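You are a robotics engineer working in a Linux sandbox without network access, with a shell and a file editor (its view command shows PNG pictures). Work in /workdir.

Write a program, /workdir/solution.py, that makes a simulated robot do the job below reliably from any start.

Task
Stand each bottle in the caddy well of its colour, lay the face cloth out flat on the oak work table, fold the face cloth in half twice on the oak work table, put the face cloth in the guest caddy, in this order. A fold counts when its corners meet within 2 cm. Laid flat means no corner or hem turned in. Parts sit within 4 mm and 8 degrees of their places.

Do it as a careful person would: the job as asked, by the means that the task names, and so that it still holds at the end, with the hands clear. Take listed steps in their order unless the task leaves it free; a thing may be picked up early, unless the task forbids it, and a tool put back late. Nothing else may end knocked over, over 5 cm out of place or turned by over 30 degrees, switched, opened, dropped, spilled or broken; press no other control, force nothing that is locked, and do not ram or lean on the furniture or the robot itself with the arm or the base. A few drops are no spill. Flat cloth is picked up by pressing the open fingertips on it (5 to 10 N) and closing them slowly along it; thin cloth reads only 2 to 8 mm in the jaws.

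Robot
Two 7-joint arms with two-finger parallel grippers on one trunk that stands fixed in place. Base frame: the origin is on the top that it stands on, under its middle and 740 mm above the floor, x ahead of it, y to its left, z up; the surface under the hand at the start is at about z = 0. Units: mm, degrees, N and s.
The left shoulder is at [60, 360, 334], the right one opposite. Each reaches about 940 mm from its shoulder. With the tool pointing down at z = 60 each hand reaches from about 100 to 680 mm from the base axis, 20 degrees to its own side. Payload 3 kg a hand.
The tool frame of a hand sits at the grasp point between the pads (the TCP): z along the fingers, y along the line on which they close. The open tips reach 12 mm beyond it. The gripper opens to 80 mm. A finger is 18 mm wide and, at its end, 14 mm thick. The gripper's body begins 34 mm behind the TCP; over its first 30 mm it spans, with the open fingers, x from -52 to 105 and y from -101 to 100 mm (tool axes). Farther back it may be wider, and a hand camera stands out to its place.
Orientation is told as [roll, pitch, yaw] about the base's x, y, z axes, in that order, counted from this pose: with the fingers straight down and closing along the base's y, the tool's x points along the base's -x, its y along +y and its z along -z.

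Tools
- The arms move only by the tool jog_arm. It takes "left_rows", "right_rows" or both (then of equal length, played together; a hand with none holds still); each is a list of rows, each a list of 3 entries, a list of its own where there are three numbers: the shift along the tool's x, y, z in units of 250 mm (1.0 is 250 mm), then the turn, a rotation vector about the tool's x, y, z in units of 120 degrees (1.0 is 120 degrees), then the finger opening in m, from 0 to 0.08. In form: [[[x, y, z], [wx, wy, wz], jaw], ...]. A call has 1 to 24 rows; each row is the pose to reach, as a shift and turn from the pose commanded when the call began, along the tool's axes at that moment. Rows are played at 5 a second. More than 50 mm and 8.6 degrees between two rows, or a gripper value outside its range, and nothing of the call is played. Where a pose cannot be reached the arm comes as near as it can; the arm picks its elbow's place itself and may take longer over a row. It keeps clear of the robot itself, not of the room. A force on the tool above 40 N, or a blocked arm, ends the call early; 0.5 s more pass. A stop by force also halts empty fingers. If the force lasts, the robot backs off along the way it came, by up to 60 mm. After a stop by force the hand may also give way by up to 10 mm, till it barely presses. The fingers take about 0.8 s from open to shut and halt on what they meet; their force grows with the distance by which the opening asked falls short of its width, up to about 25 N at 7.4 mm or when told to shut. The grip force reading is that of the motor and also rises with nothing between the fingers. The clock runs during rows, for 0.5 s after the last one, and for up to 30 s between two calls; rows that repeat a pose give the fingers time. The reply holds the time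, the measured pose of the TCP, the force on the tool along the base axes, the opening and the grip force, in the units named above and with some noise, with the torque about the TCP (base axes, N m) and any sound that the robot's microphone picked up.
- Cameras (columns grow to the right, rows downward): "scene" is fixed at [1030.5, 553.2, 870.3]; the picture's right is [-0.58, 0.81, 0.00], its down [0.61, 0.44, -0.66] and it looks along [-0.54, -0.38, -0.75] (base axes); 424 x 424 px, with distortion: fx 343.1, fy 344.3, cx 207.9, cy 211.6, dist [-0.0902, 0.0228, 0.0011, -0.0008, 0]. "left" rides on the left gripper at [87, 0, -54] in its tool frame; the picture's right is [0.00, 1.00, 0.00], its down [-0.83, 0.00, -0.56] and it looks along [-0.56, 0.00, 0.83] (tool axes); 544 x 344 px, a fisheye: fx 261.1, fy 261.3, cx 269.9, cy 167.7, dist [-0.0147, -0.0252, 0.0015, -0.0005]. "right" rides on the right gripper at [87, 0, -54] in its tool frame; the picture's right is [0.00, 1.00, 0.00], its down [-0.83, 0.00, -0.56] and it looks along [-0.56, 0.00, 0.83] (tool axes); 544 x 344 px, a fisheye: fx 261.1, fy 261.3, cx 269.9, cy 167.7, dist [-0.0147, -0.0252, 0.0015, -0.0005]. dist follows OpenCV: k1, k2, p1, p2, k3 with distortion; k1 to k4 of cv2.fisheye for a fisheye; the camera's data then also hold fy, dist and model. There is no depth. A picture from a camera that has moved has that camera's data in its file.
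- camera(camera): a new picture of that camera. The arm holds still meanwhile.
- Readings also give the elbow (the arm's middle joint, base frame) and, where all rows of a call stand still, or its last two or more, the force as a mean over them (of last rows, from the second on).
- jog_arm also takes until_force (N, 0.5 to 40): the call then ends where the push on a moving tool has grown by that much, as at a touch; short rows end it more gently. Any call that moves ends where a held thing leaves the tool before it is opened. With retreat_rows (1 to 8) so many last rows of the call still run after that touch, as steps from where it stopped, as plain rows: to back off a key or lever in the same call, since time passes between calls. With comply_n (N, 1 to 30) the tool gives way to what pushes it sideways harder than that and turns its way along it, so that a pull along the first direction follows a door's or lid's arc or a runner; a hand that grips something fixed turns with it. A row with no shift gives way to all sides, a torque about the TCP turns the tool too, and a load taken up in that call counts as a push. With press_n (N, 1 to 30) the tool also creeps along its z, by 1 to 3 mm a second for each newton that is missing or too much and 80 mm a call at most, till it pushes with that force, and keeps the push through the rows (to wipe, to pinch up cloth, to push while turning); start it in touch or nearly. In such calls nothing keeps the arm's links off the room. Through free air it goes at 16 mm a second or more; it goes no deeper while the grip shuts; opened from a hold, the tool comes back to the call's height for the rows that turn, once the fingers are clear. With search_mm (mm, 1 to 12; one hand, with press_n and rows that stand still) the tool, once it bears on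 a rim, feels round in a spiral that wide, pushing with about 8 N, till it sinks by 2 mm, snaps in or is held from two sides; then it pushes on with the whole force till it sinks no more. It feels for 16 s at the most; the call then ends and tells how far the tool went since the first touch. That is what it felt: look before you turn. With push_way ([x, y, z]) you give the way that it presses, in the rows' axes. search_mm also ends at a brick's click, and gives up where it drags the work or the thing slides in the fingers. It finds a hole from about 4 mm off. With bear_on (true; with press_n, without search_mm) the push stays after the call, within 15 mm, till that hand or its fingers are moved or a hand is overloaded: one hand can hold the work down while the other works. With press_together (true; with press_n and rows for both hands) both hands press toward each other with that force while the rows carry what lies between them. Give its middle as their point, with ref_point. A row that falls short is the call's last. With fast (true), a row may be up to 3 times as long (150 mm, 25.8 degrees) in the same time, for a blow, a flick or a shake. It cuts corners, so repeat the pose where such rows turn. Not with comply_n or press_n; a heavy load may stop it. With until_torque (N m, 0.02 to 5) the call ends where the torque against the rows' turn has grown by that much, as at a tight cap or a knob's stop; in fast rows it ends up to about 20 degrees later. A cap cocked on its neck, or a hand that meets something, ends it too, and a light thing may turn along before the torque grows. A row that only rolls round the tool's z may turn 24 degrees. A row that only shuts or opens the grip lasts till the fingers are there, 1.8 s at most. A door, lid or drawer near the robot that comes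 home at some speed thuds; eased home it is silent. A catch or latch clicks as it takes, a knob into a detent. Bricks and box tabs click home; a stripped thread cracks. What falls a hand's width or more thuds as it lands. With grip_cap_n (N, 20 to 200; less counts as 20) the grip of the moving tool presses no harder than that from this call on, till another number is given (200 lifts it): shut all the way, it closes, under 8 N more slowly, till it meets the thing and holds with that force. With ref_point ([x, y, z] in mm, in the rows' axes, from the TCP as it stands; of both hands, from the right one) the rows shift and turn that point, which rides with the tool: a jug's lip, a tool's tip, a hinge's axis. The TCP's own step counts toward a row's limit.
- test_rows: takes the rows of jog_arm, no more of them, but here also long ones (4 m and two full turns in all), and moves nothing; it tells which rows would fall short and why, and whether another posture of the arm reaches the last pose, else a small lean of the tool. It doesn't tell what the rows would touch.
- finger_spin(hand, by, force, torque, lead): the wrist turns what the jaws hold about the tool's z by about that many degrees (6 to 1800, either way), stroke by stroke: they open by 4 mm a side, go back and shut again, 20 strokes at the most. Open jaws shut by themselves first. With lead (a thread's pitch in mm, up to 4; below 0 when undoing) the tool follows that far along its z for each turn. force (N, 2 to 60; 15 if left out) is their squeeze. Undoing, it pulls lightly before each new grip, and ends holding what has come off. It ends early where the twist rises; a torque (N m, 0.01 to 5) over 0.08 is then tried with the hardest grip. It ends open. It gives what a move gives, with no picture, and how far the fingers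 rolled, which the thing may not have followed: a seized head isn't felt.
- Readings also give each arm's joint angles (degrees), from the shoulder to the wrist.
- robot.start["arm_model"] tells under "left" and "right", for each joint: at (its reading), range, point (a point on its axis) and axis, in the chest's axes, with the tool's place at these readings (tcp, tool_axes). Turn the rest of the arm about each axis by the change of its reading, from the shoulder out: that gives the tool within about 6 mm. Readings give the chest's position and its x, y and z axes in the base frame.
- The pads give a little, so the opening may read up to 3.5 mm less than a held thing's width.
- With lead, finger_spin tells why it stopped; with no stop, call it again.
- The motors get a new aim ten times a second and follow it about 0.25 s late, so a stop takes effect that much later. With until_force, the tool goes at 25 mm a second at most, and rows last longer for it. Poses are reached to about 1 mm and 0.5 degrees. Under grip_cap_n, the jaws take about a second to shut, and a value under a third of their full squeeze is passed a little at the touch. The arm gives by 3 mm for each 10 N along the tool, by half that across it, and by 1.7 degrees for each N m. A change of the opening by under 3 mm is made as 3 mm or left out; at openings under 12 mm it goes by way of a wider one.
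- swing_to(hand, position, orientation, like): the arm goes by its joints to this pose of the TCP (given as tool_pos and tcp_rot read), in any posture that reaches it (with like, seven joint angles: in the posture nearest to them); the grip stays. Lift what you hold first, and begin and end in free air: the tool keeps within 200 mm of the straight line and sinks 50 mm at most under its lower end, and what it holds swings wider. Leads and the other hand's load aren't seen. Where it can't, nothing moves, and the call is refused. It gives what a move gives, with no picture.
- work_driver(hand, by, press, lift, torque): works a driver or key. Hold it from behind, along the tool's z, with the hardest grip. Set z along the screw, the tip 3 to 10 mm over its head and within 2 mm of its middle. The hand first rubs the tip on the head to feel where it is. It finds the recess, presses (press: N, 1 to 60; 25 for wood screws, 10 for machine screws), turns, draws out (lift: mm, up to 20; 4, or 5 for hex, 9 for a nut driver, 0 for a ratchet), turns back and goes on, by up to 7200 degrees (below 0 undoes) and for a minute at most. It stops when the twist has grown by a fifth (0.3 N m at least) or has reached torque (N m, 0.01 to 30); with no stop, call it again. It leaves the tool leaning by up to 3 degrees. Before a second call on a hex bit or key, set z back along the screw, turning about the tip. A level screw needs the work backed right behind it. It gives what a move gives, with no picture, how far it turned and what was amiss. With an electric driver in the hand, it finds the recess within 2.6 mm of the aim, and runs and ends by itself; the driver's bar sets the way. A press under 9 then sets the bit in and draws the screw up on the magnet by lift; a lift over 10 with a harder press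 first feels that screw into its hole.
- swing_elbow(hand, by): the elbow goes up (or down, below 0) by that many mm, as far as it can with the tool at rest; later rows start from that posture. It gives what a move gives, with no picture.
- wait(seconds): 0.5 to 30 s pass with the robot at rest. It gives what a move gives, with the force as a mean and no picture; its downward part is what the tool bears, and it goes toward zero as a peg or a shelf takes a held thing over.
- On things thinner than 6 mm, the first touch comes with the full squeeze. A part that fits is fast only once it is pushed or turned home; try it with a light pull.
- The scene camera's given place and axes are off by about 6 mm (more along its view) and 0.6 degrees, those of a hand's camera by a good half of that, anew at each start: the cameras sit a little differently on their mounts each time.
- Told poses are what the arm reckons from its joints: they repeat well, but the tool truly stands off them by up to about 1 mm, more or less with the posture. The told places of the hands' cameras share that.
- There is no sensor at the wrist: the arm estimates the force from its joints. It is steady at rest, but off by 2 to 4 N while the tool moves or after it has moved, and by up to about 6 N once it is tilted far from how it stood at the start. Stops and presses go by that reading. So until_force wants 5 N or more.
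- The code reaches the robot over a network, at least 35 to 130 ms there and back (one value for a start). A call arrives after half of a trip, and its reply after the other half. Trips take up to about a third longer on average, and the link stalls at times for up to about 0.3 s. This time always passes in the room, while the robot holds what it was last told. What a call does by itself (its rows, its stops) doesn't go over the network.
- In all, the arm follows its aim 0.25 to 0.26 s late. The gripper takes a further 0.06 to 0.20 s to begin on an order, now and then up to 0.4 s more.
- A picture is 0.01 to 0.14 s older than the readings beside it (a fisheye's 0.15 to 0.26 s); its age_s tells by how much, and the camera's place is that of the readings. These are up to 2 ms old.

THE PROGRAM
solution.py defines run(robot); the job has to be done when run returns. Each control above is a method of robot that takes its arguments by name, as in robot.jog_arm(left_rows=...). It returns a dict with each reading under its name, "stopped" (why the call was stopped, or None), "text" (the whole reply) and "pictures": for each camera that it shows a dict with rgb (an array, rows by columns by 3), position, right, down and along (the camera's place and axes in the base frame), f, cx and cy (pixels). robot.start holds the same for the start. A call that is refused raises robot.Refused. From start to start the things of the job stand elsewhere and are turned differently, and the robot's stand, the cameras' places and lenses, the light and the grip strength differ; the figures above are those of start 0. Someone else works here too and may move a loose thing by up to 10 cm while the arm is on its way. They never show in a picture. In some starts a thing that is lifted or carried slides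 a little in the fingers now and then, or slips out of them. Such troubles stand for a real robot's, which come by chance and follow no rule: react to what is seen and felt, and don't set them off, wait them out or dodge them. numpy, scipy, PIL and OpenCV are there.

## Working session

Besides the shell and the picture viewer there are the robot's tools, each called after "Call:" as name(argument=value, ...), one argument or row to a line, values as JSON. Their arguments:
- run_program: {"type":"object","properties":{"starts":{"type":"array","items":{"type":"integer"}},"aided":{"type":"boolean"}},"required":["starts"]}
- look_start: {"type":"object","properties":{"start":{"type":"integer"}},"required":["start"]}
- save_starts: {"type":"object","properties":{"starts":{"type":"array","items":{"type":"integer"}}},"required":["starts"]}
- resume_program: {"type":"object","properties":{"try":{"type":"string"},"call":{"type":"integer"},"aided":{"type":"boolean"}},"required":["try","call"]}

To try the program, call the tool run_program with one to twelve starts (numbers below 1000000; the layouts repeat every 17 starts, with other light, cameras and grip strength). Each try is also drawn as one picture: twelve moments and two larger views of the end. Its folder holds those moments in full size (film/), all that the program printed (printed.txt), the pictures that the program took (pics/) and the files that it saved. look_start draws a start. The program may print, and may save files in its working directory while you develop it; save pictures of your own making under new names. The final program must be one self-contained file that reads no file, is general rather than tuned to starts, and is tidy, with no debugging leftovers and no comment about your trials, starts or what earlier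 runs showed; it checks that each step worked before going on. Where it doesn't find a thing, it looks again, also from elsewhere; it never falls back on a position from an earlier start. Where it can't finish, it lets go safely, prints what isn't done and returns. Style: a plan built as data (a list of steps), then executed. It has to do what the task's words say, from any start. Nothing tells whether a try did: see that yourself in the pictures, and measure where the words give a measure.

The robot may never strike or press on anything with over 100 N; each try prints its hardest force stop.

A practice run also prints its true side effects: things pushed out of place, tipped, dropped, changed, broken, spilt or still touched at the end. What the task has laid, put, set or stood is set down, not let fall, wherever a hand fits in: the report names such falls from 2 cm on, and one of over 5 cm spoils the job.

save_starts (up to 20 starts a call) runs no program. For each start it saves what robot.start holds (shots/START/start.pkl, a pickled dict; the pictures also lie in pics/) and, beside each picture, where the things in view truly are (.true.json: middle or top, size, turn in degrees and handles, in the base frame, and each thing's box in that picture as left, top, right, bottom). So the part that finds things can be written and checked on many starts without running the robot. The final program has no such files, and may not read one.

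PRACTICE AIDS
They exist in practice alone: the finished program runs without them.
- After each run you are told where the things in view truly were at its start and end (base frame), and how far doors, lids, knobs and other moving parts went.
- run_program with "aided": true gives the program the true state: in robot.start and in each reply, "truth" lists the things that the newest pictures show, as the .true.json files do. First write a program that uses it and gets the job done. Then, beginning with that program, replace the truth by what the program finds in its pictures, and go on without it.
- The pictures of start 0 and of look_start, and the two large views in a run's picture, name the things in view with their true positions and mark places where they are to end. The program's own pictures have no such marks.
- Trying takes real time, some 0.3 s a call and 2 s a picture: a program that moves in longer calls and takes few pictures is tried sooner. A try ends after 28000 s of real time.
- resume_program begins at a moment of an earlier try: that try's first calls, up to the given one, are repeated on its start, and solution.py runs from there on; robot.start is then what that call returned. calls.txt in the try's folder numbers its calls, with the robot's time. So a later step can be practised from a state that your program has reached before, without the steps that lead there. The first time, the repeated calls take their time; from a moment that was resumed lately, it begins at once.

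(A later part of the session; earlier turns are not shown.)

```bash
cd /workdir; cat src/50_cloth.py src/60_rig.py
```

```text
# ---------------------------------------------------------------- the cloth

@dataclass
class Outline:
    rim: np.ndarray         # points round the cloth, anticlockwise and 2 mm apart
    whole: bool             # all of it was in view

    @property
    def middle(self):
        moments = cv2.moments(self.rim.astype(np.float32))
        return np.array([moments["m10"], moments["m01"]]) / moments["m00"]

    def inward(self, span=4):
        along = np.roll(self.rim, -span, 0) - np.roll(self.rim, span, 0)
        return along[:, ::-1] * [-1, 1] / (np.linalg.norm(along, axis=1, keepdims=True) + 1e-9)

    def corners(self):
        """Indices of the points where the rim juts out, the sharpest first."""
        chord = (np.roll(self.rim, -10, 0) + np.roll(self.rim, 10, 0)) / 2
        jut = ((chord - self.rim) * self.inward(10)).sum(1)
        peaks = np.flatnonzero((jut > 6) & (jut >= np.max([np.roll(jut, k) for k in range(-8, 9)], axis=0)))
        return peaks[np.argsort(-jut[peaks])]

    def run(self, start, end):
        """The rim anticlockwise from one place to another."""
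        a, b = (np.linalg.norm(self.rim - place, axis=1).argmin() for place in (start, end))
        return np.vstack([start, np.roll(self.rim, -a, 0)[1:(b - a) % len(self.rim)], end])

    def hems(self):
        """Stretches of the rim that run nearly straight from corner to corner and are as long as a side."""
        found = []
        for start, end in itertools.permutations(self.rim[self.corners()], 2):
            run = self.run(start, end)
            if 0.88 < length(end - start) / CLOTH_SIDE < 1.06 and np.abs((run - start) @ across(unit(end - start))).max() < 20:
                found.append(run)
        return found

    def _meeting(self, corner, ways, near, far):
        """Where the lines meet that fit the rim on both sides of a rough corner."""
        normals, offsets = [], []
        for way in ways:
            along, aside = (self.rim - corner) @ way, (self.rim - corner) @ across(way)
            on = (along > near) & (along < far) & (np.abs(aside) < np.minimum(along, 35))
            slope, offset = np.polyfit(along[on], aside[on], 1) if on.sum() > 8 else (0.0, 0.0)
            normals.append(across(way) - np.clip(slope, -0.4, 0.4) * way)
            offsets.append(offset)
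        return corner + np.linalg.solve(normals, offsets)

    def quad(self):
        """Its corners if it is four-sided (near right, far right, far left, near left), and how far it is from that."""
        centre, _, angle = cv2.minAreaRect(self.rim.astype(np.float32))
        ways = [heading(wrap(angle, 90.0) + turn) for turn in (0, 90, 180, 270)]
        half = [((self.rim - centre) @ way).max() for way in ways]
        corners = np.array([self._meeting(centre - half[k] * ways[k] - half[k - 3] * ways[k - 3], (ways[k], ways[k - 3]), 20, 70)
                            for k in range(4)])
        off_sides = max(abs(cv2.pointPolygonTest(corners.astype(np.float32), tuple(point), True)) for point in self.rim)
        off_corners = np.linalg.norm(corners[:, None] - self.rim, axis=2).min(1).max()
        return corners, max(off_sides, off_corners)

    def still_there(self, view, point):
        """Whether a picture shows the rim near a point where this outline has it."""
        near = np.linalg.norm(self.rim - point, axis=1) < 110
        inner, outer = (at_height(self.rim + d * self.inward(), 8.0)[near] for d in (14, -14))
        seen = (view.at(view.clear, inner) > 0.9) & (view.at(view.clear, outer) > 0.9)
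        cloth = view.evidence("cloth")
        agreed = (view.at(cloth, inner) > 0.3) & (view.at(cloth, outer) < 0.5)
        note("there", seen.sum(), agreed[seen].sum())
        return agreed[seen].sum() >= 0.5 * seen.sum()


def evenly(loop, step=2.0):
    """A closed line, smoothed a little and with its points evenly spaced."""
    loop = np.mean([np.roll(loop, k, 0) for k in (-1, 0, 1)], axis=0)
    loop = np.vstack([loop, loop[:1]])
    way = np.concatenate([[0], np.cumsum(np.linalg.norm(np.diff(loop, axis=0), axis=1))])
    return np.stack([np.interp(np.arange(0, way[-1], step), way, column) for column in loop.T], -1)


def trace_cloth(view, z):
    """The outline of the cloth, taken to lie at height z, or None."""
    grid = Grid(TABLE_AREA, 2.0)
    mask = (cv2.blur(view.at(view.evidence("cloth"), at_height(grid.xy, z)), (3, 3)) > 0.5).astype(np.uint8)
    mask = cv2.morphologyEx(cv2.morphologyEx(mask, cv2.MORPH_OPEN, np.ones((3, 3))), cv2.MORPH_CLOSE, np.ones((7, 7)))
    contour = max(cv2.findContours(mask, cv2.RETR_EXTERNAL, cv2.CHAIN_APPROX_NONE)[0], key=cv2.contourArea, default=None)
    if contour is None or cv2.contourArea(contour) * grid.cell ** 2 < 4000:
        return None
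    rim = grid.place(contour[:, 0])
    rough = Outline(evenly(rim if cv2.contourArea(rim.astype(np.float32), True) > 0 else rim[::-1]), False)
    steps = np.arange(-7.0, 5.1, 0.5)
    lines = at_height(rough.rim[:, None] + rough.inward()[:, None] * steps[:, None], z)
    teal = view.at(view.rgb @ np.float32([-1.0, 0.5, 0.5]), lines)
    index, _ = steepest(np.gradient(cv2.blur(teal, (5, 3)), axis=1))
    rim = rough.rim + rough.inward() * (steps[0] + 0.5 * index)[:, None]
    return Outline(evenly(rim), bool((view.at(view.clear, lines[:, 0]) > 0.5).all()))


# ---------------------------------------------------------------- the robot

class Rig:
    """The robot, driven by poses in the base frame."""

    def __init__(self, robot):
        self.robot = robot
        self.state = dict(robot.start)
        self.jaw = {hand: 80.0 for hand in HANDS}
        self.mount = {hand: np.zeros(6) for hand in HANDS}
        self.gains = {hand: oak_gains(robot.start["pictures"][hand]["rgb"]) for hand in HANDS}

    def call(self, control, **arguments):
        reply = getattr(self.robot, control)(**arguments)
        self.state.update(reply)
        return reply

    def pose(self, hand):
        return np.array([*self.state[hand + "_tool_pos"], *self.state[hand + "_tcp_rot"]], float)

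    def width(self, hand):
        return self.state[hand + "_width"]

    def look(self, hand):
        picture = self.call("camera", camera=hand)["pictures"][hand]
        return View(picture, self.mount[hand], self.gains[hand], self.width(hand))

    def play(self, tracks, **options):
        """Play lists of (pose, opening), one per hand. False if the robot stopped or fell short."""
        for first in range(0, len(next(iter(tracks.values()))), 24):
            rows = {}
            for hand, track in tracks.items():
                here = self.pose(hand)
                back = axes(here).T
                rows[hand + "_rows"] = [
                    [(back @ (p[:3] - here[:3]) / 250).tolist(),
                     (Rotation.from_matrix(back @ axes(p)).as_rotvec(degrees=True) / 120).tolist(),
                     min(max(float(jaw), 0.0), 80.0) / 1000] for p, jaw in track[first:first + 24]]
                self.jaw[hand] = track[first:first + 24][-1][1]
            reply = self.call("jog_arm", **rows, **options)
            if "left the tool" in (reply["stopped"] or "") and "press_n" not in options:
                raise Setback("it slipped out of the fingers")
            if reply["stopped"] or "out of reach" in reply["text"]:
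                return False
        return True

    def move(self, goals, jaw=None, step=42.0, rest=0, **options):
        """Move each named hand along straight lines through a pose or a list of poses."""
        legs = {hand: [self._unwound(hand, p) for p in (self.pose(hand), *np.atleast_2d(goal))] for hand, goal in goals.items()}
        tracks = {hand: [] for hand in goals}
        for k in range(1, len(next(iter(legs.values())))):
            changes = [way[k] - way[k - 1] for way in legs.values()]
            count = max(1, *(math.ceil(max(length(c[:3]) / step, length(c[3:]) / 7.6)) for c in changes))
            for hand, way in legs.items():
                opening = self.jaw[hand] if jaw is None else jaw
                tracks[hand] += [(self._skirt(hand, p), opening) for p in np.linspace(way[k - 1], way[k], count + 1)[1:]]
        return self.play({hand: track + track[-1:] * rest for hand, track in tracks.items()}, **options)

    @staticmethod
    def _unwound(hand, p):
        """The same pose with its yaw counted the way that the wrist can turn."""
        return np.array([*p[:5], azimuth(hand, p) + 45 + wrist_turn(hand, p)])

    @staticmethod
    def _skirt(hand, p):
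        """Bend a path outward where it would pass too near the arm's own base."""
        p = p.copy()
        outward = unit(p[:2] - SHOULDER[hand][:2])
        while stretch(hand, p) < STRETCH[0] - 8:
            p[:2] += outward
        return p

    def travel(self, goals, clearance=0.0, jaw=None, rest=2):
        """Go to poses over whatever stands lower than the TCP height `clearance`."""
        for _ in range(2):
            ways = {}
            for hand, goal in goals.items():
                here = self.pose(hand)
                if length(goal[:2] - here[:2]) < 25:
                    ways[hand] = np.linspace(here, goal, 4)[1:] if len(goals) > 1 else [goal]
                else:
                    ways[hand] = [raised(here, max(clearance - here[2], 0)), raised(goal, max(clearance - goal[2], 0)), goal]
            if self.move(ways, jaw=jaw, rest=rest):
                return
        raise Failure("an arm could not get to its place")

    def settle(self, hand, goal, within=0.3):
        """Take out what is left of a small position error."""
        for _ in range(3):
            if length(self.pose(hand)[:3] - goal[:3]) <= within:
                return
            self.move({hand: goal}, rest=2)

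    def grip(self, hands, opening):
        self.play({hand: [(self.pose(hand), opening)] * 3 for hand in hands})

    def touch(self, hand, goal, force=6.0, step=5.0):
        """Move gently toward a pose; True if something stopped the hand."""
        return not self.move({hand: goal}, step=step, until_force=force)

    def let_go(self):
        """Lower whatever a hand still holds until it is borne, open the fingers and lift the hand."""
        for hand in HANDS:
            if self.jaw[hand] == 0:
                if self.width(hand) > 2:
                    self.touch(hand, at_level(self.pose(hand), 20.0))
                self.grip([hand], 60)
                self.move({hand: at_level(self.pose(hand), max(self.pose(hand)[2], 150.0))})
```

```bash
cd /workdir; cat src/70_job.py
```

```text
# ---------------------------------------------------------------- the job: caddy and bottles

PARK = {"left": pose((330, 600), 330), "right": pose((430, -470), 300, 60)}
OVERVIEW = pose((450, -20), 330, 0, 17)
CADDY_LOOKOUTS = [pose((420, -350), 300, 0, 20), pose((470, -200), 340, 0, 25), pose((470, -480), 340, 0, 25)]
BOTTLE_LOOKOUTS = [("right", pose((400, 190), 270, 90, 0)), ("left", pose((420, 420), 260, 0, 15)),
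                   ("right", pose((450, -350), 300, 0, 25)), ("right", pose((360, -80), 300, 0, 34)),
                   ("left", pose((560, 330), 300, 0, 20)), ("right", pose((560, -200), 300, 90, 20))]
GRIP_HEIGHT, HOVER, CARRY = 56.0, 122.0, 155.0
ERECTING_PITCH = -22.0      # a lying bottle gripped at this pitch can be stood up with the hand clear of the table


class BottleWork:
    def __init__(self, rig):
        self.rig = rig
        self.caddy = None
        self.loose = {}         # the bottles outside the caddy, as last seen
        self.stood = []
        self.overview = None
        self.laid_at = np.full(2, np.inf)

    def find_the_caddy(self):
        """Find the caddy; its wells also serve to correct the right camera's mount."""
        rig = self.rig
        for lookout in CADDY_LOOKOUTS:
            rig.travel({"right": lookout, "left": PARK["left"]}, 200, jaw=80)
            first = rig.look("right")
            caddy = find_caddy(first)
            if not caddy:
                continue
            views = [first]
            for out, left, z, yaw, pitch in ((0, 0, 150, -60, 20), (15, 0, 135, 0, 0), (0, -10, 150, 90, 20), (0, 60, 125, 90, 0)):
                rig.travel({"right": pose(caddy.point(out, left), z, caddy.yaw + yaw, pitch)})
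                views.append(rig.look("right"))
            result = calibrate(views, caddy)
            if result:
                rig.mount["right"], self.caddy = result
                note("calib", *result)
                return
        raise Failure("the caddy was not found")

    def look_from(self, hand, lookout):
        self.clear_way(hand)
        self.rig.travel({hand: lookout}, 200, jaw=80)
        return self.rig.look(hand)

    def clear_way(self, hand):
        """Take the other arm out of the way."""
        other = "left" if hand == "right" else "right"
        if length(self.rig.pose(other)[:3] - PARK[other][:3]) > 20:
            self.rig.travel({other: PARK[other]}, 180, rest=0)

    def follow_caddy(self):
        """Look whether the caddy still stands where it stood."""
        for lookout in CADDY_LOOKOUTS:
            caddy = find_caddy(self.look_from("right", lookout), self.caddy)
            if caddy:
                note("caddy", caddy.middle - self.caddy.middle, caddy.yaw)
                if length(caddy.middle - self.caddy.middle) > 3 or abs(caddy.yaw - self.caddy.yaw) > 2:
                    self.caddy = Caddy(caddy.middle, caddy.yaw, self.caddy.colours)
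                return
        raise Failure("the caddy was not found again")

    def look_for_bottles(self):
        """Look round until each bottle that is still to be stood has been seen."""
        wanted = [colour for colour in HUES if colour not in self.stood and colour not in self.loose]
        best = {colour: (0.0, None) for colour in wanted}
        for hand, lookout in [("right", OVERVIEW)] + BOTTLE_LOOKOUTS:
            view = self.look_from(hand, lookout)
            if lookout is OVERVIEW:
                self.overview = view
            for colour in wanted:
                found = find_bottle(view, colour, self.caddy)
                note("survey", colour, [(round(s, 2), b and b.middle[:2].round()) for s, b in found])
                best[colour] = max(best[colour], *found, key=lambda candidate: candidate[0])
            if all(score > 0.45 for score, _ in best.values()):
                break
        self.loose.update({colour: bottle for colour, (score, bottle) in best.items() if score > 0.25})
        if not self.loose:
            raise Failure("not found: the " + " and the ".join(wanted) + " bottle")

    def grips(self, bottle, obstacles):
        """Ways to grip a bottle within reach and clear of the obstacles, as (merit, hand, pose), best first."""
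        if bottle.upright:
            point = at_height(bottle.foot[:2], max(GRIP_HEIGHT, bottle.foot[2] + 48))
            turns = (0, -20, 20, -40, 40, -65, 65, -90)
            options = [(abs(turn) / 30, "right", self.caddy.yaw + 90 + turn, 0) for turn in turns]
            options += [(4 + abs(turn) / 30 + pitch / 8, hand, azimuth(hand, point) + turn, pitch)
                        for hand in HANDS for turn in turns for pitch in (0, 10, 20, 30)]
        else:
            point = bottle.foot + bottle.axis * min(bottle.shape[0] - 2, 48)
            point[2] = max(point[2], BOTTLE_RADIUS) + 2
            yaw = bearing(-bottle.axis)
            options = [(9 + pitch / 8 + 3 * (hand == "left"), hand, yaw + turn, pitch)
                       for hand in HANDS for turn in (0, 180) for pitch in (0, 20, 35)]
            if length(bottle.middle[:2] - self.laid_at) < 50:
                options.append((3, "right", yaw, ERECTING_PITCH))
        ranked = []
        for cost, hand, yaw, pitch in options:
            grip = pose(point, point[2], yaw, pitch)
            room = hand_room(grip, 52, obstacles)
            if room > 0 and reaches(hand, grip, at_level(grip, CARRY)):
                ranked.append((min(room, 7) - cost, hand, grip))
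        return sorted(ranked, key=lambda option: -option[0])

    def obstacles(self, colour):
        others = [bottle for bottle in self.loose.values() if bottle.colour != colour]
        others += [self.seated(other) for other in self.stood]
        return np.concatenate([np.zeros((0, 3))] + [bottle.skin() for bottle in others])

    def seated(self, colour):
        return Bottle(colour, at_height(self.caddy.well(colour), CADDY_FLOOR), UP)

    def easiest_bottle(self):
        merits = {}
        for colour, bottle in self.loose.items():
            for merit, _, grip in self.grips(bottle, self.obstacles(colour))[:1]:
                merits[colour] = merit - length(grip[:2] - SHOULDER["right"][:2]) / 40
        if not merits:
            self.loose.clear()
            raise Setback("no bottle is within reach")
        return max(merits, key=merits.get)

    def pick_bottle(self, colour):
        """Look closely at a bottle and grip it. Returns the hand, and the bottle in its tool's axes."""
        rig = self.rig
        bottle, sure, hand, hover, choice = self.loose.pop(colour), False, None, None, 0
        for _ in range(6):
            options = self.grips(bottle, self.obstacles(colour))
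            options = [option for option in options if option[1] == hand] or options
            if not options:
                self.loose[colour] = bottle
                raise Setback(f"the {colour} bottle is out of reach")
            grip = options[0][2]
            if sure and options[0][1] == hand and length(grip[:2] - hover[:2]) < 15:
                break
            _, hand, hover = options[choice % len(options)]
            self.clear_way(hand)
            rig.travel({hand: at_level(hover, HOVER)}, HOVER + 10, jaw=52)
            found, seen = examine_bottle(rig.look(hand), bottle, self.caddy)
            note("hover", colour, hand, hover[3:], found, seen and seen.middle, seen and seen.axis)
            if not seen:
                raise Setback(f"the {colour} bottle is not where it was seen")
            confirmed = choice > 0 and length(seen.foot - bottle.foot) < 7 and seen.axis @ bottle.axis > 0.95
            bottle, sure = seen, found > (0.5 if confirmed else 0.75)
            choice = 0 if sure else choice + 3
        else:
            raise Setback(f"the {colour} bottle is hard to make out")
        rig.move({hand: [at_level(grip, HOVER), raised(grip, 40)]})
        if not rig.touch(hand, grip, force=9):
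            rig.settle(hand, grip, 0.5)
        here = rig.pose(hand)
        if here[2] < grip[2] + 6:
            rig.grip([hand], 0)
        if not 22 < rig.width(hand) < 31:
            rig.grip([hand], 52)
            rig.move({hand: at_level(here, HOVER)})
            raise Setback(f"the {colour} bottle was missed")
        held = bottle.in_tool(here)
        held.foot[1] = 0.0
        held.axis = unit([held.axis[0], 0.0, held.axis[2]])
        if abs(grip[4] - ERECTING_PITCH) < 1:
            held = Bottle(colour, at_height(bottle.foot[:2], BOTTLE_RADIUS), at_height(heading(grip[5] + 180), 0.0)).in_tool(here)
        return hand, held

    def free_places(self):
        """Places on the table beside the caddy, those with most bare oak round them first."""
        grid = Grid((300.0, 720.0, -300.0, 400.0), 6.0)
        bare = cv2.blur(self.overview.at(self.overview.evidence("oak"), at_height(grid.xy, 0.0)), (3, 3)) > 0.5
        bare &= (grid.xy - self.caddy.middle) @ heading(self.caddy.yaw + 90) > CADDY_HALF_WIDTH
        for bottle in self.loose.values():
            bare &= np.linalg.norm(grid.xy - bottle.middle[:2], axis=2) > 40
        specks = cv2.morphologyEx((~bare).astype(np.uint8), cv2.MORPH_OPEN, np.ones((7, 7)))
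        room = cv2.distanceTransform(np.pad(1 - specks, 1), cv2.DIST_L2, 5)[1:-1, 1:-1] * grid.cell
        merit = np.minimum(room, 115) - 0.05 * np.linalg.norm(grid.xy - (560, 50), axis=2)
        return grid.xy.reshape(-1, 2)[np.argsort(-merit.ravel())]

    def set_down(self, hand, held):
        """Put a bottle on a free place for a better grip: upright if this grip allows it, else lying."""
        rig, here = self.rig, self.rig.pose(hand)
        upright = -30 < held.tool_pitch() < 75
        for place in self.free_places():
            away = azimuth(hand, place)
            if upright:
                goal = pose(place, 0.0, away + (165 if held.tool_pitch() > 45 else 0), held.tool_pitch())
            else:
                goal = pose(place, 0.0, away - 15 + here[5] - bearing(held.in_room(here).axis), here[4])
            goal[2] = -held.in_room(goal).skin()[:, 2].min()
            if reaches(hand, goal, at_level(goal, CARRY)) and reaches("right", pose(place, CARRY + 20), pose(place, 10.0)):
                break
        note("set down", held.colour, goal)
        rig.move({hand: [at_level(here, CARRY), at_level(goal, CARRY), raised(goal, 14)]})
        rig.touch(hand, raised(goal, -10), 6, step=3)
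        here = rig.pose(hand)
        rig.grip([hand], 52)
        back = here - np.concatenate([60 * axes(here)[:, 2], np.zeros(3)])
        rig.move({hand: [back, at_level(back, CARRY), pose(back, CARRY, here[5])]})
        self.loose[held.colour] = held.in_room(here)
        self.laid_at = place

    def seat_bottle(self, held):
        """Stand a bottle that the right hand holds in its well. False if it still holds it."""
        rig, colour, yaw = self.rig, held.colour, self.caddy.yaw + 90
        rig.travel({"right": pose(self.caddy.well(colour) + 40 * heading(yaw), CARRY, yaw)}, CARRY)
        view = rig.look("right")
        fitted = fit_held_bottle(view, rig.pose("right"), held)
        held.foot, held.axis = fitted.foot, fitted.axis
        traced = trace_well(view, self.caddy.well(colour), slack=8.0)
        note("well", colour, traced and traced[0] - self.caddy.well(colour))
        if traced:
            self.caddy.middle = self.caddy.middle + traced[0] - self.caddy.well(colour)
        if abs(held.tool_pitch()) > 4:
            return False
        foot = held.in_room(pose((0, 0), 0, yaw)).foot
        over = pose(self.caddy.well(colour) - foot[:2], WELL_TOP + 5 - foot[2], yaw)
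        floor = CADDY_FLOOR - foot[2]
        rig.move({"right": [at_level(over, CARRY), over]}, rest=2)
        rig.settle("right", over, 0.25)
        rig.touch("right", at_level(over, floor - 4), 7, step=3)
        note("down", rig.pose("right")[2] - floor)
        if floor + 12 < rig.pose("right")[2] < over[2]:
            rig.play({"right": [(rig.pose("right"), 0)] * 24}, press_n=8, search_mm=4)
            note("search", rig.pose("right")[:2] - over[:2], rig.pose("right")[2] - floor)
        if rig.pose("right")[2] > floor + 12:
            rig.move({"right": at_level(rig.pose("right"), CARRY)})
            return False
        rig.grip(["right"], 42)
        rig.move({"right": raised(rig.pose("right"), 70)}, rest=2)
        if not self.stands_in_well(rig.look("right"), colour):
            raise Setback(f"the {colour} bottle is not in its well")
        self.stood.append(colour)
        return True

    def stands_in_well(self, view, colour):
        bottle = self.seated(colour)
        found, fitted = fit_bottle(view, bottle, bottle.freedom()[:2], above=WELL_TOP + 4)
        cap = np.concatenate([bottle.skin()[-16:] - h * UP for h in (5.0, 10.0, 15.0)])
        note("stands", colour, found, fitted.foot - bottle.foot, view.at(view.evidence(colour), cap).mean())
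        return (found > 0.6 and length(fitted.foot - bottle.foot) < 5) or view.at(view.evidence(colour), cap).mean() > 0.4

    def stand_a_bottle(self):
        """Stand the easiest of the loose bottles in its well."""
        for _ in range(10):
            try:
                if len(self.loose) + len(self.stood) < len(HUES):
                    self.look_for_bottles()
                hand, held = self.pick_bottle(self.easiest_bottle())
                for_the_well = hand == "right" and abs(held.tool_pitch()) < 4
                if for_the_well and (self.seat_bottle(held) or self.seat_bottle(held)):
                    return
                self.set_down(hand, held)
                if for_the_well:
                    self.follow_caddy()
            except Setback as setback:
                note("SETBACK", setback)
                self.rig.let_go()
        raise Failure("a bottle could not be stood in its well")
```

```bash
cd /workdir; cat src/80_clothwork.py; cat dev/hook.py dev/m1.py dev/c3.py dev/mk.sh dev/lg.sh
```

```text
# ---------------------------------------------------------------- the job: the cloth

@dataclass
class Nip:
    """A way to pinch up an edge of cloth."""
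    opening: float
    outside: float          # how far beyond the edge the outer finger comes down
    tilt: float             # roll that puts the outer finger lower
    scoop: float            # 1: the inner finger keeps its place while the jaws close; 0: both move alike


TOP_LAYER = Nip(42, 14, 0, 0)
ONE_LAYER = Nip(36, 4, 4, 1)
TWO_LAYERS = Nip(48, 4, 9, 1)
FOUR_LAYERS = Nip(60, 5, 14, 1)
CORNER = Nip(48, 10, 0, 0)
WORK_X, WORK_BESIDE = 420.0, 350.0      # where the cloth is worked on: ahead of the robot and beside the caddy's middle
HEM_INSET = 18.0
P = dict(left=28, right=34, off=3, wide=0, z=28, arc=80, short2=30, off2=3, share=0.44, twist=0, z2=38, arc2=80, high=80, end=-11, nip=FOUR_LAYERS)


@dataclass
class Edge:
    """A place on an edge of the cloth, and how a hand comes to it."""
    point: np.ndarray
    inward: np.ndarray
    yaw: float
    pitch: float = 0.0

    def tool(self, nip, z):
        side = np.sign(heading(self.yaw + 90) @ self.inward)
        p = pose(self.point + (nip.opening / 2 - nip.outside) * self.inward, z, self.yaw, self.pitch, side * nip.tilt)
        p[:2] -= 12 * axes(p)[:2, 2]
        return p


def hem_edges(run, inset=HEM_INSET):
    """The places for both hands near the ends of an anticlockwise stretch of the rim."""
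    along = unit(run[-1] - run[0])
    ends = [run[np.argmin(np.abs((run - end) @ along - way * inset))] for end, way in ((run[0], 1), (run[-1], -1))]
    right, left = sorted(ends, key=lambda end: end[1])
    return {"left": Edge(left, across(along), bearing(right - left)), "right": Edge(right, across(along), bearing(left - right))}


def side_lengths(corners):
    return np.linalg.norm(np.roll(corners, -1, 0) - corners, axis=1)


def arc(start, end, height, count=14):
    """Poses along a bow from one pose to another."""
    t = np.linspace(0, 1, count + 1)[1:, None]
    change = np.concatenate([end[:5] - start[:5], [wrap(end[5] - start[5])]])
    return start + change * (0.5 * t + 0.25 * (1 - np.cos(np.pi * t))) + np.sin(np.pi * t) * [0, 0, height, 0, 0, 0]


class ClothWork:
    def __init__(self, rig, bottles):
        self.rig, self.bottles = rig, bottles
        self.outline = None
        self.last_held = np.full(2, np.inf)

    @property
    def work_y(self):
        return self.bottles.caddy.bay[1] + WORK_BESIDE

    def survey(self, z=6.0):
        """Trace the cloth from above, moving the camera until all of it shows."""
        places = [self.outline.middle] if self.outline else []
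        places += [(340, self.work_y - 60), (540, self.work_y), (400, 300), self.bottles.caddy.bay]
        for _ in range(6):
            if not places:
                break
            x, y = places.pop(0)
            lookout = pose((max(x + 20, 340), y), 320, 0, 17)
            while stretch("right", lookout) > STRETCH[1] - 20:
                lookout[:2] -= 10 * heading(azimuth("right", lookout))
            outline = trace_cloth(self.bottles.look_from("right", lookout), z)
            if outline and outline.whole:
                self.outline = outline
                return outline
            if outline:
                places.insert(0, outline.middle + 40 * unit(outline.middle - (x, y)))
        raise Failure("the cloth was not found")

    def within_reach(self, hand, *poses):
        standing = self.bottles.obstacles(None)
        return reaches(hand, *poses) and all(hand_room(p, 60, standing) > 2 for p in poses)

    def can_nip(self, edges, nip):
        return all(self.within_reach(hand, edge.tool(nip, 15), edge.tool(nip, 110)) for hand, edge in edges.items())

    def come_down(self, goals, opening, thickness):
        """Bring the open fingertips onto the cloth, having looked that it still lies where it lay."""
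        rig = self.rig
        if len(goals) == 1:
            self.bottles.clear_way(*goals)
        rig.travel({hand: at_level(goal, 110) for hand, goal in goals.items()}, 110, jaw=opening)
        watcher = "right" if "right" in goals else "left"
        if not self.outline.still_there(rig.look(watcher), goals[watcher][:2]):
            raise Setback("the cloth has been moved")
        rig.move({hand: at_level(goal, thickness + 22) for hand, goal in goals.items()})
        for hand, goal in goals.items():
            rig.touch(hand, at_level(goal, 8), 5, 4)

    def pinch(self, edges, nip, thickness):
        rig = self.rig
        self.come_down({hand: edge.tool(nip, 0) for hand, edge in edges.items()}, nip.opening, thickness)
        openings = [nip.opening] * 4 + list(np.arange(nip.opening - 4, 13, -4)) + [0] * 3
        follow = [nip.scoop * (nip.opening - max(opening, 10)) / 2 for opening in openings]
        tracks = {hand: [(shifted(rig.pose(hand), by * edge.inward), opening) for by, opening in zip(follow, openings)]
                  for hand, edge in edges.items()}
        if not rig.play(tracks, press_n=7):
            rig.grip(edges, 0)
        note("nip", [(round(rig.pose(h)[2], 1), rig.width(h)) for h in edges])
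        if min(rig.width(hand) for hand in edges) < 2:
            raise Setback("the fingers closed on nothing")

    def release(self, outward, opening):
        """Open so that the inner finger stays where it is, and lift the hand."""
        rig = self.rig
        openings = list(np.arange(20, opening + 1, 11)) + [opening] * 2
        rig.play({hand: [(shifted(rig.pose(hand), (jaw - rig.width(hand)) / 2 * way), jaw) for jaw in openings]
                  for hand, way in outward.items()})
        rig.move({hand: raised(rig.pose(hand), 70) for hand in outward}, step=25)

    def slide(self, point, way, goal, new_way, thickness):
        """Press on the cloth at a point and slide it to a goal, turning the direction `way` on it to `new_way`."""
        rig = self.rig
        options = [(hand, pose(point, 20, way + turn, pitch), pose(goal, 20, way + turn + wrap(new_way - way), pitch))
                   for pitch in (0, 20) for turn in (0, 180, 90, -90) for hand in HANDS]
        for hand, start, end in options:
            if self.within_reach(hand, *np.linspace(start, end, 8)):
                break
        else:
            raise Setback("the cloth cannot be slid")
        start[:2] -= 12 * axes(start)[:2, 2]
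        end[:2] -= 12 * axes(end)[:2, 2]
        self.come_down({hand: start}, 80, thickness)
        rig.move({hand: at_level(end, rig.pose(hand)[2])}, step=15, press_n=4, rest=1)
        rig.move({hand: at_level(end, 110)})
        self.outline.rim += goal - point

    def lay_out(self, grips, far, way, hanging):
        """Lift the cloth until it hangs free, and lay it down by drawing it along a way until its held end is at `far`.

        `grips` gives each hand's place beside that end, and its yaw.
        """
        rig = self.rig
        path = [(-0.86, 1.13), (-0.96, 1.06), (-0.93, 0.95), (-0.71, 0.7), (-0.43, 0.41), (-0.14, 0.13), (0.0, 0.0)]
        poses = {hand: [pose(far + aside * across(way) + along * hanging * way, 24 + up * hanging, yaw) for along, up in path]
                 for hand, (aside, yaw) in grips.items()}
        rig.move({hand: at_level(rig.pose(hand), 120) for hand in grips}, step=25)
        rig.move({hand: poses[hand][0] for hand in grips}, step=30, rest=3)
        rig.move({hand: poses[hand][1:] for hand in grips}, step=25, rest=2)
        self.release({hand: way for hand in grips}, 64)
        self.outline.rim += far - 0.46 * hanging * way - self.outline.middle

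    def draw_out_by_hem(self):
        """Lay the cloth out by the nearest hem, or slide that to where both hands reach it. False if neither can be done."""
        for hem in sorted(self.outline.hems(), key=lambda run: run[:, 0].mean()):
            edges = hem_edges(hem)
            inward = edges["left"].inward
            note("hem", hem[0], hem[-1], len(self.outline.hems()), self.can_nip(edges, TOP_LAYER))
            if self.can_nip(edges, TOP_LAYER):
                self.pinch(edges, TOP_LAYER, 25)
                aside = CLOTH_SIDE / 2 - 20
                self.lay_out({"left": (aside, -90), "right": (-aside, 90)}, np.array([640.0, self.work_y]), heading(0), 280)
                return True
            depth = ((self.outline.rim - hem[0]) @ inward).max()
            if depth < 0.65 * CLOTH_SIDE:
                self.slide((hem[0] + hem[-1]) / 2 + 50 * inward, bearing(inward), np.array([WORK_X, self.work_y]), 0.0, 30)
                return True
        return False

    def draw_out_by_corner(self, attempt):
        """Hang the cloth up by the corner that juts out most and draw it out along its diagonal."""
        outline, options = self.outline, []
        for k in outline.corners():
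            point, inward = outline.rim[k], outline.inward(12)[k]
            for hand, turn, pitch in itertools.product(HANDS, (90, -90), (0, 20)):
                edge = Edge(point, inward, bearing(inward) + turn, pitch)
                if self.can_nip({hand: edge}, CORNER):
                    merit = length(point - outline.middle) - pitch / 4 - 0.02 * abs(wrist_turn(hand, edge.tool(CORNER, 0)))
                    options.append((merit - 60 * (length(point - self.last_held) < 60), hand, edge, turn))
        if not options:
            raise Setback("no corner of the cloth is within reach")
        _, hand, edge, turn = max(options, key=lambda option: option[0])
        note("corner", hand, edge.point, edge.yaw, turn, "cloth")
        self.last_held = edge.point
        self.pinch({hand: edge}, CORNER, 25)
        side = 45 if (hand == "left") == (turn > 0) else -45
        side = next(s for s in (side, -side) if reaches(hand, *(pose((x, self.work_y + y * s / 45), 100, s + 180 + turn) for x, y in ((370, -130), (640, 130)))) or s != side)
        far = np.array([510.0, self.work_y]) + 185 * heading(side)
        self.lay_out({hand: (0.0, side + 180 + turn)}, far, heading(side), 395)
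        self.last_held = far + 25 * heading(side)

    def is_rectangle(self, depth, width, slack, rough):
        corners, misfit = self.outline.quad()
        note("quad", corners.round(1).tolist(), side_lengths(corners), misfit, "cloth")
        return misfit < rough and (np.abs(side_lengths(corners) - [depth, width] * 2) < slack).all()

    def fold_edges(self):
        """Where both hands take the far hem, and the matching places on the near hem."""
        near_right, far_right, far_left, near_left = self.outline.quad()[0]
        return hem_edges(self.outline.run(far_right, far_left)), hem_edges(self.outline.run(near_left, near_right))

    def spread(self):
        """Lay the cloth out flat where it can be folded."""
        by_hem = 0
        for attempt in range(16):
            self.survey()
            if self.is_rectangle(CLOTH_SIDE, CLOTH_SIDE, 8, 19) and all(self.can_nip(edges, ONE_LAYER) for edges in self.fold_edges()):
                return
            try:
                by_hem += 1
                if by_hem > 4 or not self.draw_out_by_hem():
                    by_hem = 0
                    self.draw_out_by_corner(attempt)
            except Setback as setback:
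                note("SETBACK", setback)
                self.rig.let_go()
        raise Failure("the cloth could not be laid flat")

    def fold_once(self):
        """Fold the far hem onto the near one."""
        rig = self.rig
        edges, targets = self.fold_edges()
        self.pinch(edges, ONE_LAYER, 8)
        ends = {hand: pose(edge.point + P[hand] * edge.inward + (P["off"] + P["wide"] * (1 if hand == "left" else -1)) * across(edge.inward), P["z"], edge.yaw)
                for hand, edge in targets.items()}
        rig.move({hand: arc(rig.pose(hand), ends[hand], P["arc"]) for hand in HANDS}, rest=2)
        self.release({hand: -edge.inward for hand, edge in targets.items()}, 64)
        self.outline.rim -= (75, 0)
        self.survey(10)
        ok = self.is_rectangle(CLOTH_SIDE / 2, CLOTH_SIDE, 14, 14)
        gaps("FOLD1", ok)

    def fold_again(self):
        """Fold the right end onto the left one."""
        rig = self.rig
        near_right, far_right, far_left, near_left = self.outline.quad()[0]
        start, end = (near + P["share"] * (far - near) for near, far in ((near_right, far_right), (near_left, far_left)))
        way = unit(end - start)
        self.pinch({"right": Edge(start, way, bearing(way) - 90)}, TWO_LAYERS, 14)
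        goal = pose(end - P["short2"] * way - P["off2"] * across(way), P["z2"], bearing(way) - 90 + P["twist"])
        rig.move({"right": arc(rig.pose("right"), goal, P["arc2"])}, rest=2)
        self.release({"right": way}, 75)
        self.outline.rim += 75 * way
        self.survey(15)
        ok = self.is_rectangle(154, 154, 14, 18)
        gaps("FOLD2", ok)

    def stow(self):
        """Slide the folded cloth beside the bay, then draw it over the wall by the edge where all its layers are joined."""
        rig, caddy = self.rig, self.bottles.caddy
        left = heading(caddy.yaw + 90)
        corners = self.outline.quad()[0]
        self.slide(corners.mean(0), bearing(corners[1:3].sum(0) - corners[::3].sum(0)), caddy.bay + 240 * left, caddy.yaw - 90, 30)
        corners = self.survey(15).quad()[0]
        gaps("SLID", True)
        self.pinch({"right": Edge(corners[:2].mean(0), left, caddy.yaw, 20)}, P["nip"], 30)
        here = rig.pose("right")
        way = caddy.bay - corners.mean(0) + P["end"] * left

        def at(share, aside, z):
            return at_level(shifted(here, share * way + aside * left), z)

        high = P["high"]
        rig.move({"right": [at(0, -10, high), at(1, 70, high), at(1, 20, 0.5 * high + 20), at(1, 5, 40)]}, step=15, rest=2)
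        self.release({"right": -0.3 * left}, 53)
        self.outline.rim += way
        self.survey(20)
        ok = self.is_rectangle(154, 154, 16, 20)
        gaps("STOWED", ok, self.outline.middle - caddy.bay)


import pickle as _pk, time as _tm
np.set_printoptions(precision=2, suppress=True, linewidth=200)
_T0 = _tm.time()
_NAMES = dict(orange='after sun', blue='bath foam', green='hand wash', pink='bath salts', purple='shampoo')
_LOG = open('log.txt', 'w')
_RIG = [None]; _N = [0]; _C = [0]
def truth(name):
    out = {}
    for t in _RIG[0].state.get('truth') or []:
        if t['name'] == name: out.update(t)
    return out
def note(*a):
    r = _RIG[0]
    extra = ''
    for x in a:
        if isinstance(x, str) and x in _NAMES:
            t = truth(_NAMES[x] + ' bottle')
            if t: extra = f"TRUE {t['centre'][:2]} {t['foot_top_z'][0]} tilt {t['tilt']}"
        if isinstance(x, str) and x == 'cloth':
            t = truth('face cloth')
            if t: extra = f"TRUE {[[int(v) for v in c] for c in t['own_corners']]} top {t['top_z']} open {t['lies_open']}"
    print(f"[{r.state['t']:.0f}s w{_tm.time() - _T0:.0f} c{_C[0]} p{_N[0]}]", *[round(float(x), 2) if isinstance(x, (float, np.floating)) else x for x in a], extra, file=_LOG, flush=True)
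_init, _call = Rig.__init__, Rig.call
def _init2(self, robot):
    _RIG[0] = self; _init(self, robot)
def _call2(self, control, **k):
    rep = _call(self, control, **k); _C[0] += 1
    if control == 'camera':
        _N[0] += 1
        cam = k['camera']; pic = dict(rep['pictures'][cam])
        if cam != 'scene': pic.update(opening=self.width(cam), mount=self.mount[cam], gains=self.gains[cam], pose=self.pose(cam), hand=cam)
        _pk.dump((pic, rep.get('truth')), open(f'p{_N[0]:03d}.pkl', 'wb'))
        cv2.imwrite(f'my_p{_N[0]:03d}.png', pic['rgb'][:, :, ::-1])
    odd = [l for l in rep['text'].split('\n') if not l.startswith(('left_', 'right_', 't:', 'chest', 'left j', 'right j')) and 'changed by as much as was asked' not in l and 'stops so far' not in l and l.strip()]
    if odd and control != 'camera': note('!', control, [o[:230] for o in odd])
    return rep
Rig.__init__, Rig.call = _init2, _call2

import os
START = int(os.getcwd().split('start')[-1].split('_')[0]) if 'start' in os.getcwd() else 0
def gaps(tag, *a):
    t = truth('face cloth')
    if not t: return note(tag, *a)
    c = np.array(t['own_corners'], float); bay = truth('guest caddy').get('top', [0, 0, 0])
    g = [c[1] - c[0], c[2] - c[3]] if tag == 'FOLD1' else list(c[1:] - c[0]) + [round(max(length(p[:2] - q[:2]) for p in c for q in c))]
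    note(tag, *g, '|', *a, *(['mid', np.array(t['centre'][:2]) - bay[:2], 'bay', bay[:2], 'top', t['top_z']] if tag == 'STOWED' else []))
_seat = BottleWork.seat_bottle; _cnt = [0]
def _seat2(self, held):
    _cnt[0] += 1
    if 100 <= START < 200 and _cnt[0] in (2, 5):
        r = self.rig; f = np.random.RandomState(START + _cnt[0]).uniform(0.25, 0.8); p = r.pose('right')
        r.travel({'right': pose(p[:2] + f * (self.caddy.well(held.colour) - p[:2]), CARRY, 90)}, CARRY, rest=0)
        r.grip(['right'], 50); raise Setback('induced')
    return _seat(self, held)
BottleWork.seat_bottle = _seat2
def run(robot):
    rig = Rig(robot); job = BottleWork(rig); cloth = ClothWork(rig, job)
    job.find_the_caddy()
    for k in range(5):
        job.stand_a_bottle()
    job.follow_caddy()
    note('STATE', repr((rig.mount['right'].tolist(), rig.gains['right'].tolist(), rig.gains['left'].tolist(), job.caddy.middle.tolist(), float(job.caddy.yaw), job.caddy.colours)))
    P.update([dict(high=70, back=0), dict(high=70, back=18), dict(high=90, back=0), dict(high=90, back=18), dict(high=115, back=0), dict(high=140, back=0)][START % 6])
    note(P)
    cloth.spread(); cloth.fold_once(); cloth.fold_again(); cloth.stow()
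import json
WORK_BESIDE = 315.0
def own(): return np.array(truth('face cloth')['own_corners'], float)
def unfold2(self):
    rig = self.rig
    nr, fr, fl, nl = self.outline.quad()[0]
    way = unit(fr - fl); start = fl + 0.15 * (nl - fl) + 4 * way
    self.pinch({'right': Edge(start, way, bearing(way) + 90)}, Nip(44, 8, 0, 0), 25)
    rig.move({'right': arc(rig.pose('right'), pose(start + 272 * way, 30, bearing(way) + 90), 80)}, rest=2)
    self.release({'right': way}, 64)
    self.outline.rim += 75 * way
def run(robot):
    rig = Rig(robot); job = BottleWork(rig); cloth = ClothWork(rig, job)
    job.find_the_caddy()
    R = np.random.RandomState(START); u = lambda a, b: round(R.uniform(a, b), 2)
    N = 6
    for cycle in range(N):
        P.update(left=u(25, 35), right=u(29, 39), off=u(-2, 8), wide=u(-2, 2), z=u(24, 32), arc=u(65, 105), short2=u(27, 35), off2=u(-2, 6), share=u(0.4, 0.5), z2=u(34, 42), arc2=u(65, 105))
        rec = dict(P, nip=0, start=START, cycle=cycle)
        try:
            cloth.spread(); rec['flat'] = own().tolist(); rec['pf'] = _N[0]
            cloth.fold_once(); rec['f1'] = own().tolist(); rec['p1'] = _N[0]
            cloth.fold_again(); rec['f2'] = own().tolist(); rec['p2'] = _N[0]
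            if cycle < N - 1: unfold2(cloth)
            else:
                P['nip'], P['high'] = [(Nip(48, 5, 14, 1), 80), (Nip(70, 5, 14, 1), 80), (Nip(60, 5, 19, 1), 80), (Nip(60, 5, 14, 1), 110), (Nip(60, 5, 14, 0), 80), (Nip(60, 5, 14, 1), 65)][START % 6]
                cloth.stow()
        except Setback as e:
            note('SETBACK', e); rig.let_go()
        print(json.dumps(rec), file=open('rec.txt', 'a'))
#!/bin/bash
cd /workdir; { cat src/*.py dev/hook.py; for n in "$@"; do cat dev/$n.py; done; } > solution.py; python3 -m py_compile solution.py
#!/bin/bash
for d in $(ls -d /workdir/runs/$1* | sort -V); do echo "== ${d##*/}"; cut -d' ' -f5- $d/log.txt | grep -E "${2:-.}" | sed -E 's/\. / /g; s/\.\]/]/g; s/ +/ /g; s/\[ /[/g' | cut -c1-${3:-170}; done
```

```bash
cd /workdir; ls runs | cut -c1-3 | uniq -c | tr '\n' ' '; echo; cat runs/018*/log.txt runs/019*/log.txt | grep ' ! ' | cut -d' ' -f6- | sed -E 's/[-0-9.]+/N/g' | cut -c1-200 | sort | uniq -c | sort -rn | head -20; grep -E "well|STATE" runs/018_start*/log.txt | head -12 | cut -c1-200
```

```text
      1 002       1 003       1 004       4 006       8 007       1 008       6 009       3 010       6 011       6 012       6 013       6 014       6 015       1 016       6 017       6 018      12 019       6 020 
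      5 jog_arm ['the right tool went since the first touch: [N, N, N]'] 
      2 jog_arm ['the right tool went since the first touch: [N, N, N]', 'stopped in row N (right hand): it sank and bears again, or is held from two sides; the commanded pose is now the measured one'] 
      1 jog_arm ['heard: thud', 'stopped in row N (right hand): the held thing left the tool; the commanded pose is now the measured one'] 
runs/018_start11/log.txt:[43s w84 c22 p8] well pink [0.15 0.05] TRUE [446.0, -330.0] 103.0 tilt 0
runs/018_start11/log.txt:[72s w137 c40 p11] well blue [-0.52 -0.07] TRUE [444.0, -242.0] 104.0 tilt 1
runs/018_start11/log.txt:[102s w194 c57 p14] well purple [0.42 0.09] TRUE [446.0, -374.0] 102.0 tilt 0
runs/018_start11/log.txt:[156s w285 c88 p18] well green [ 0.01 -0.4 ] TRUE [445.0, -286.0] 99.0 tilt 0
runs/018_start11/log.txt:[209s w376 c118 p22] well orange [-0.22 -0.14] TRUE [447.0, -198.0] 98.0 tilt 0
runs/018_start11/log.txt:[225s w406 c128 p24] STATE ([-1.8391309689871111, 0.3762515764519334, -7.630730400110583, 0.19649756890310538, -0.16005080294221988, -0.21009267851570276], [1.0, 0.99063516555
runs/018_start12/log.txt:[44s w85 c22 p8] well pink [0.43 0.31] TRUE [448.0, -429.0] 106.0 tilt 1
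runs/018_start12/log.txt:[73s w141 c40 p11] well blue [-0.41 -0.19] TRUE [449.0, -341.0] 103.0 tilt 0
runs/018_start12/log.txt:[101s w194 c56 p14] well purple [ 0.22 -0.33] TRUE [444.0, -473.0] 105.0 tilt 0
runs/018_start12/log.txt:[129s w245 c71 p17] well orange [-0.13 -0.1 ] TRUE [444.0, -298.0] 106.0 tilt 0
runs/018_start12/log.txt:[182s w335 c100 p21] well green [0.04 0.46] TRUE [447.0, -386.0] 97.0 tilt 0
runs/018_start12/log.txt:[198s w366 c110 p23] STATE ([-1.6448395855948417, 4.688565838627209, 3.565299048158257, -0.13155287065132037, -0.3230911545514266, -0.23961828626948853], [1.0, 1.0384932286428
```

```bash
cd /workdir; ls runs/018_start11/my_p*; python3 -c "
import cv2,numpy as np
fs=['runs/018_start11/my_p%03d.png'%k for k in (8,22,24,25)]
import glob
fs+=sorted(glob.glob('runs/018_start11/my_p*.png'))[-2:]
im=[cv2.imread(f) for f in fs]
cv2.imwrite('pics/tmp.png',np.vstack([np.hstack(im[0:2]),np.hstack(im[2:4]),np.hstack(im[4:6])]))"
```

```text
runs/018_start11/my_p001.png
runs/018_start11/my_p002.png
runs/018_start11/my_p003.png
runs/018_start11/my_p004.png
runs/018_start11/my_p005.png
runs/018_start11/my_p006.png
runs/018_start11/my_p007.png
runs/018_start11/my_p008.png
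runs/018_start11/my_p009.png
runs/018_start11/my_p010.png
runs/018_start11/my_p011.png
runs/018_start11/my_p012.png
runs/018_start11/my_p013.png
runs/018_start11/my_p014.png
runs/018_start11/my_p015.png
runs/018_start11/my_p016.png
runs/018_start11/my_p017.png
runs/018_start11/my_p018.png
runs/018_start11/my_p019.png
runs/018_start11/my_p020.png
runs/018_start11/my_p021.png
runs/018_start11/my_p022.png
runs/018_start11/my_p023.png
runs/018_start11/my_p024.png
runs/018_start11/my_p025.png
runs/018_start11/my_p026.png
runs/018_start11/my_p027.png
runs/018_start11/my_p028.png
runs/018_start11/my_p029.png
runs/018_start11/my_p030.png
runs/018_start11/my_p031.png
runs/018_start11/my_p032.png
runs/018_start11/my_p033.png
runs/018_start11/my_p034.png
runs/018_start11/my_p035.png
runs/018_start11/my_p036.png
runs/018_start11/my_p037.png
```

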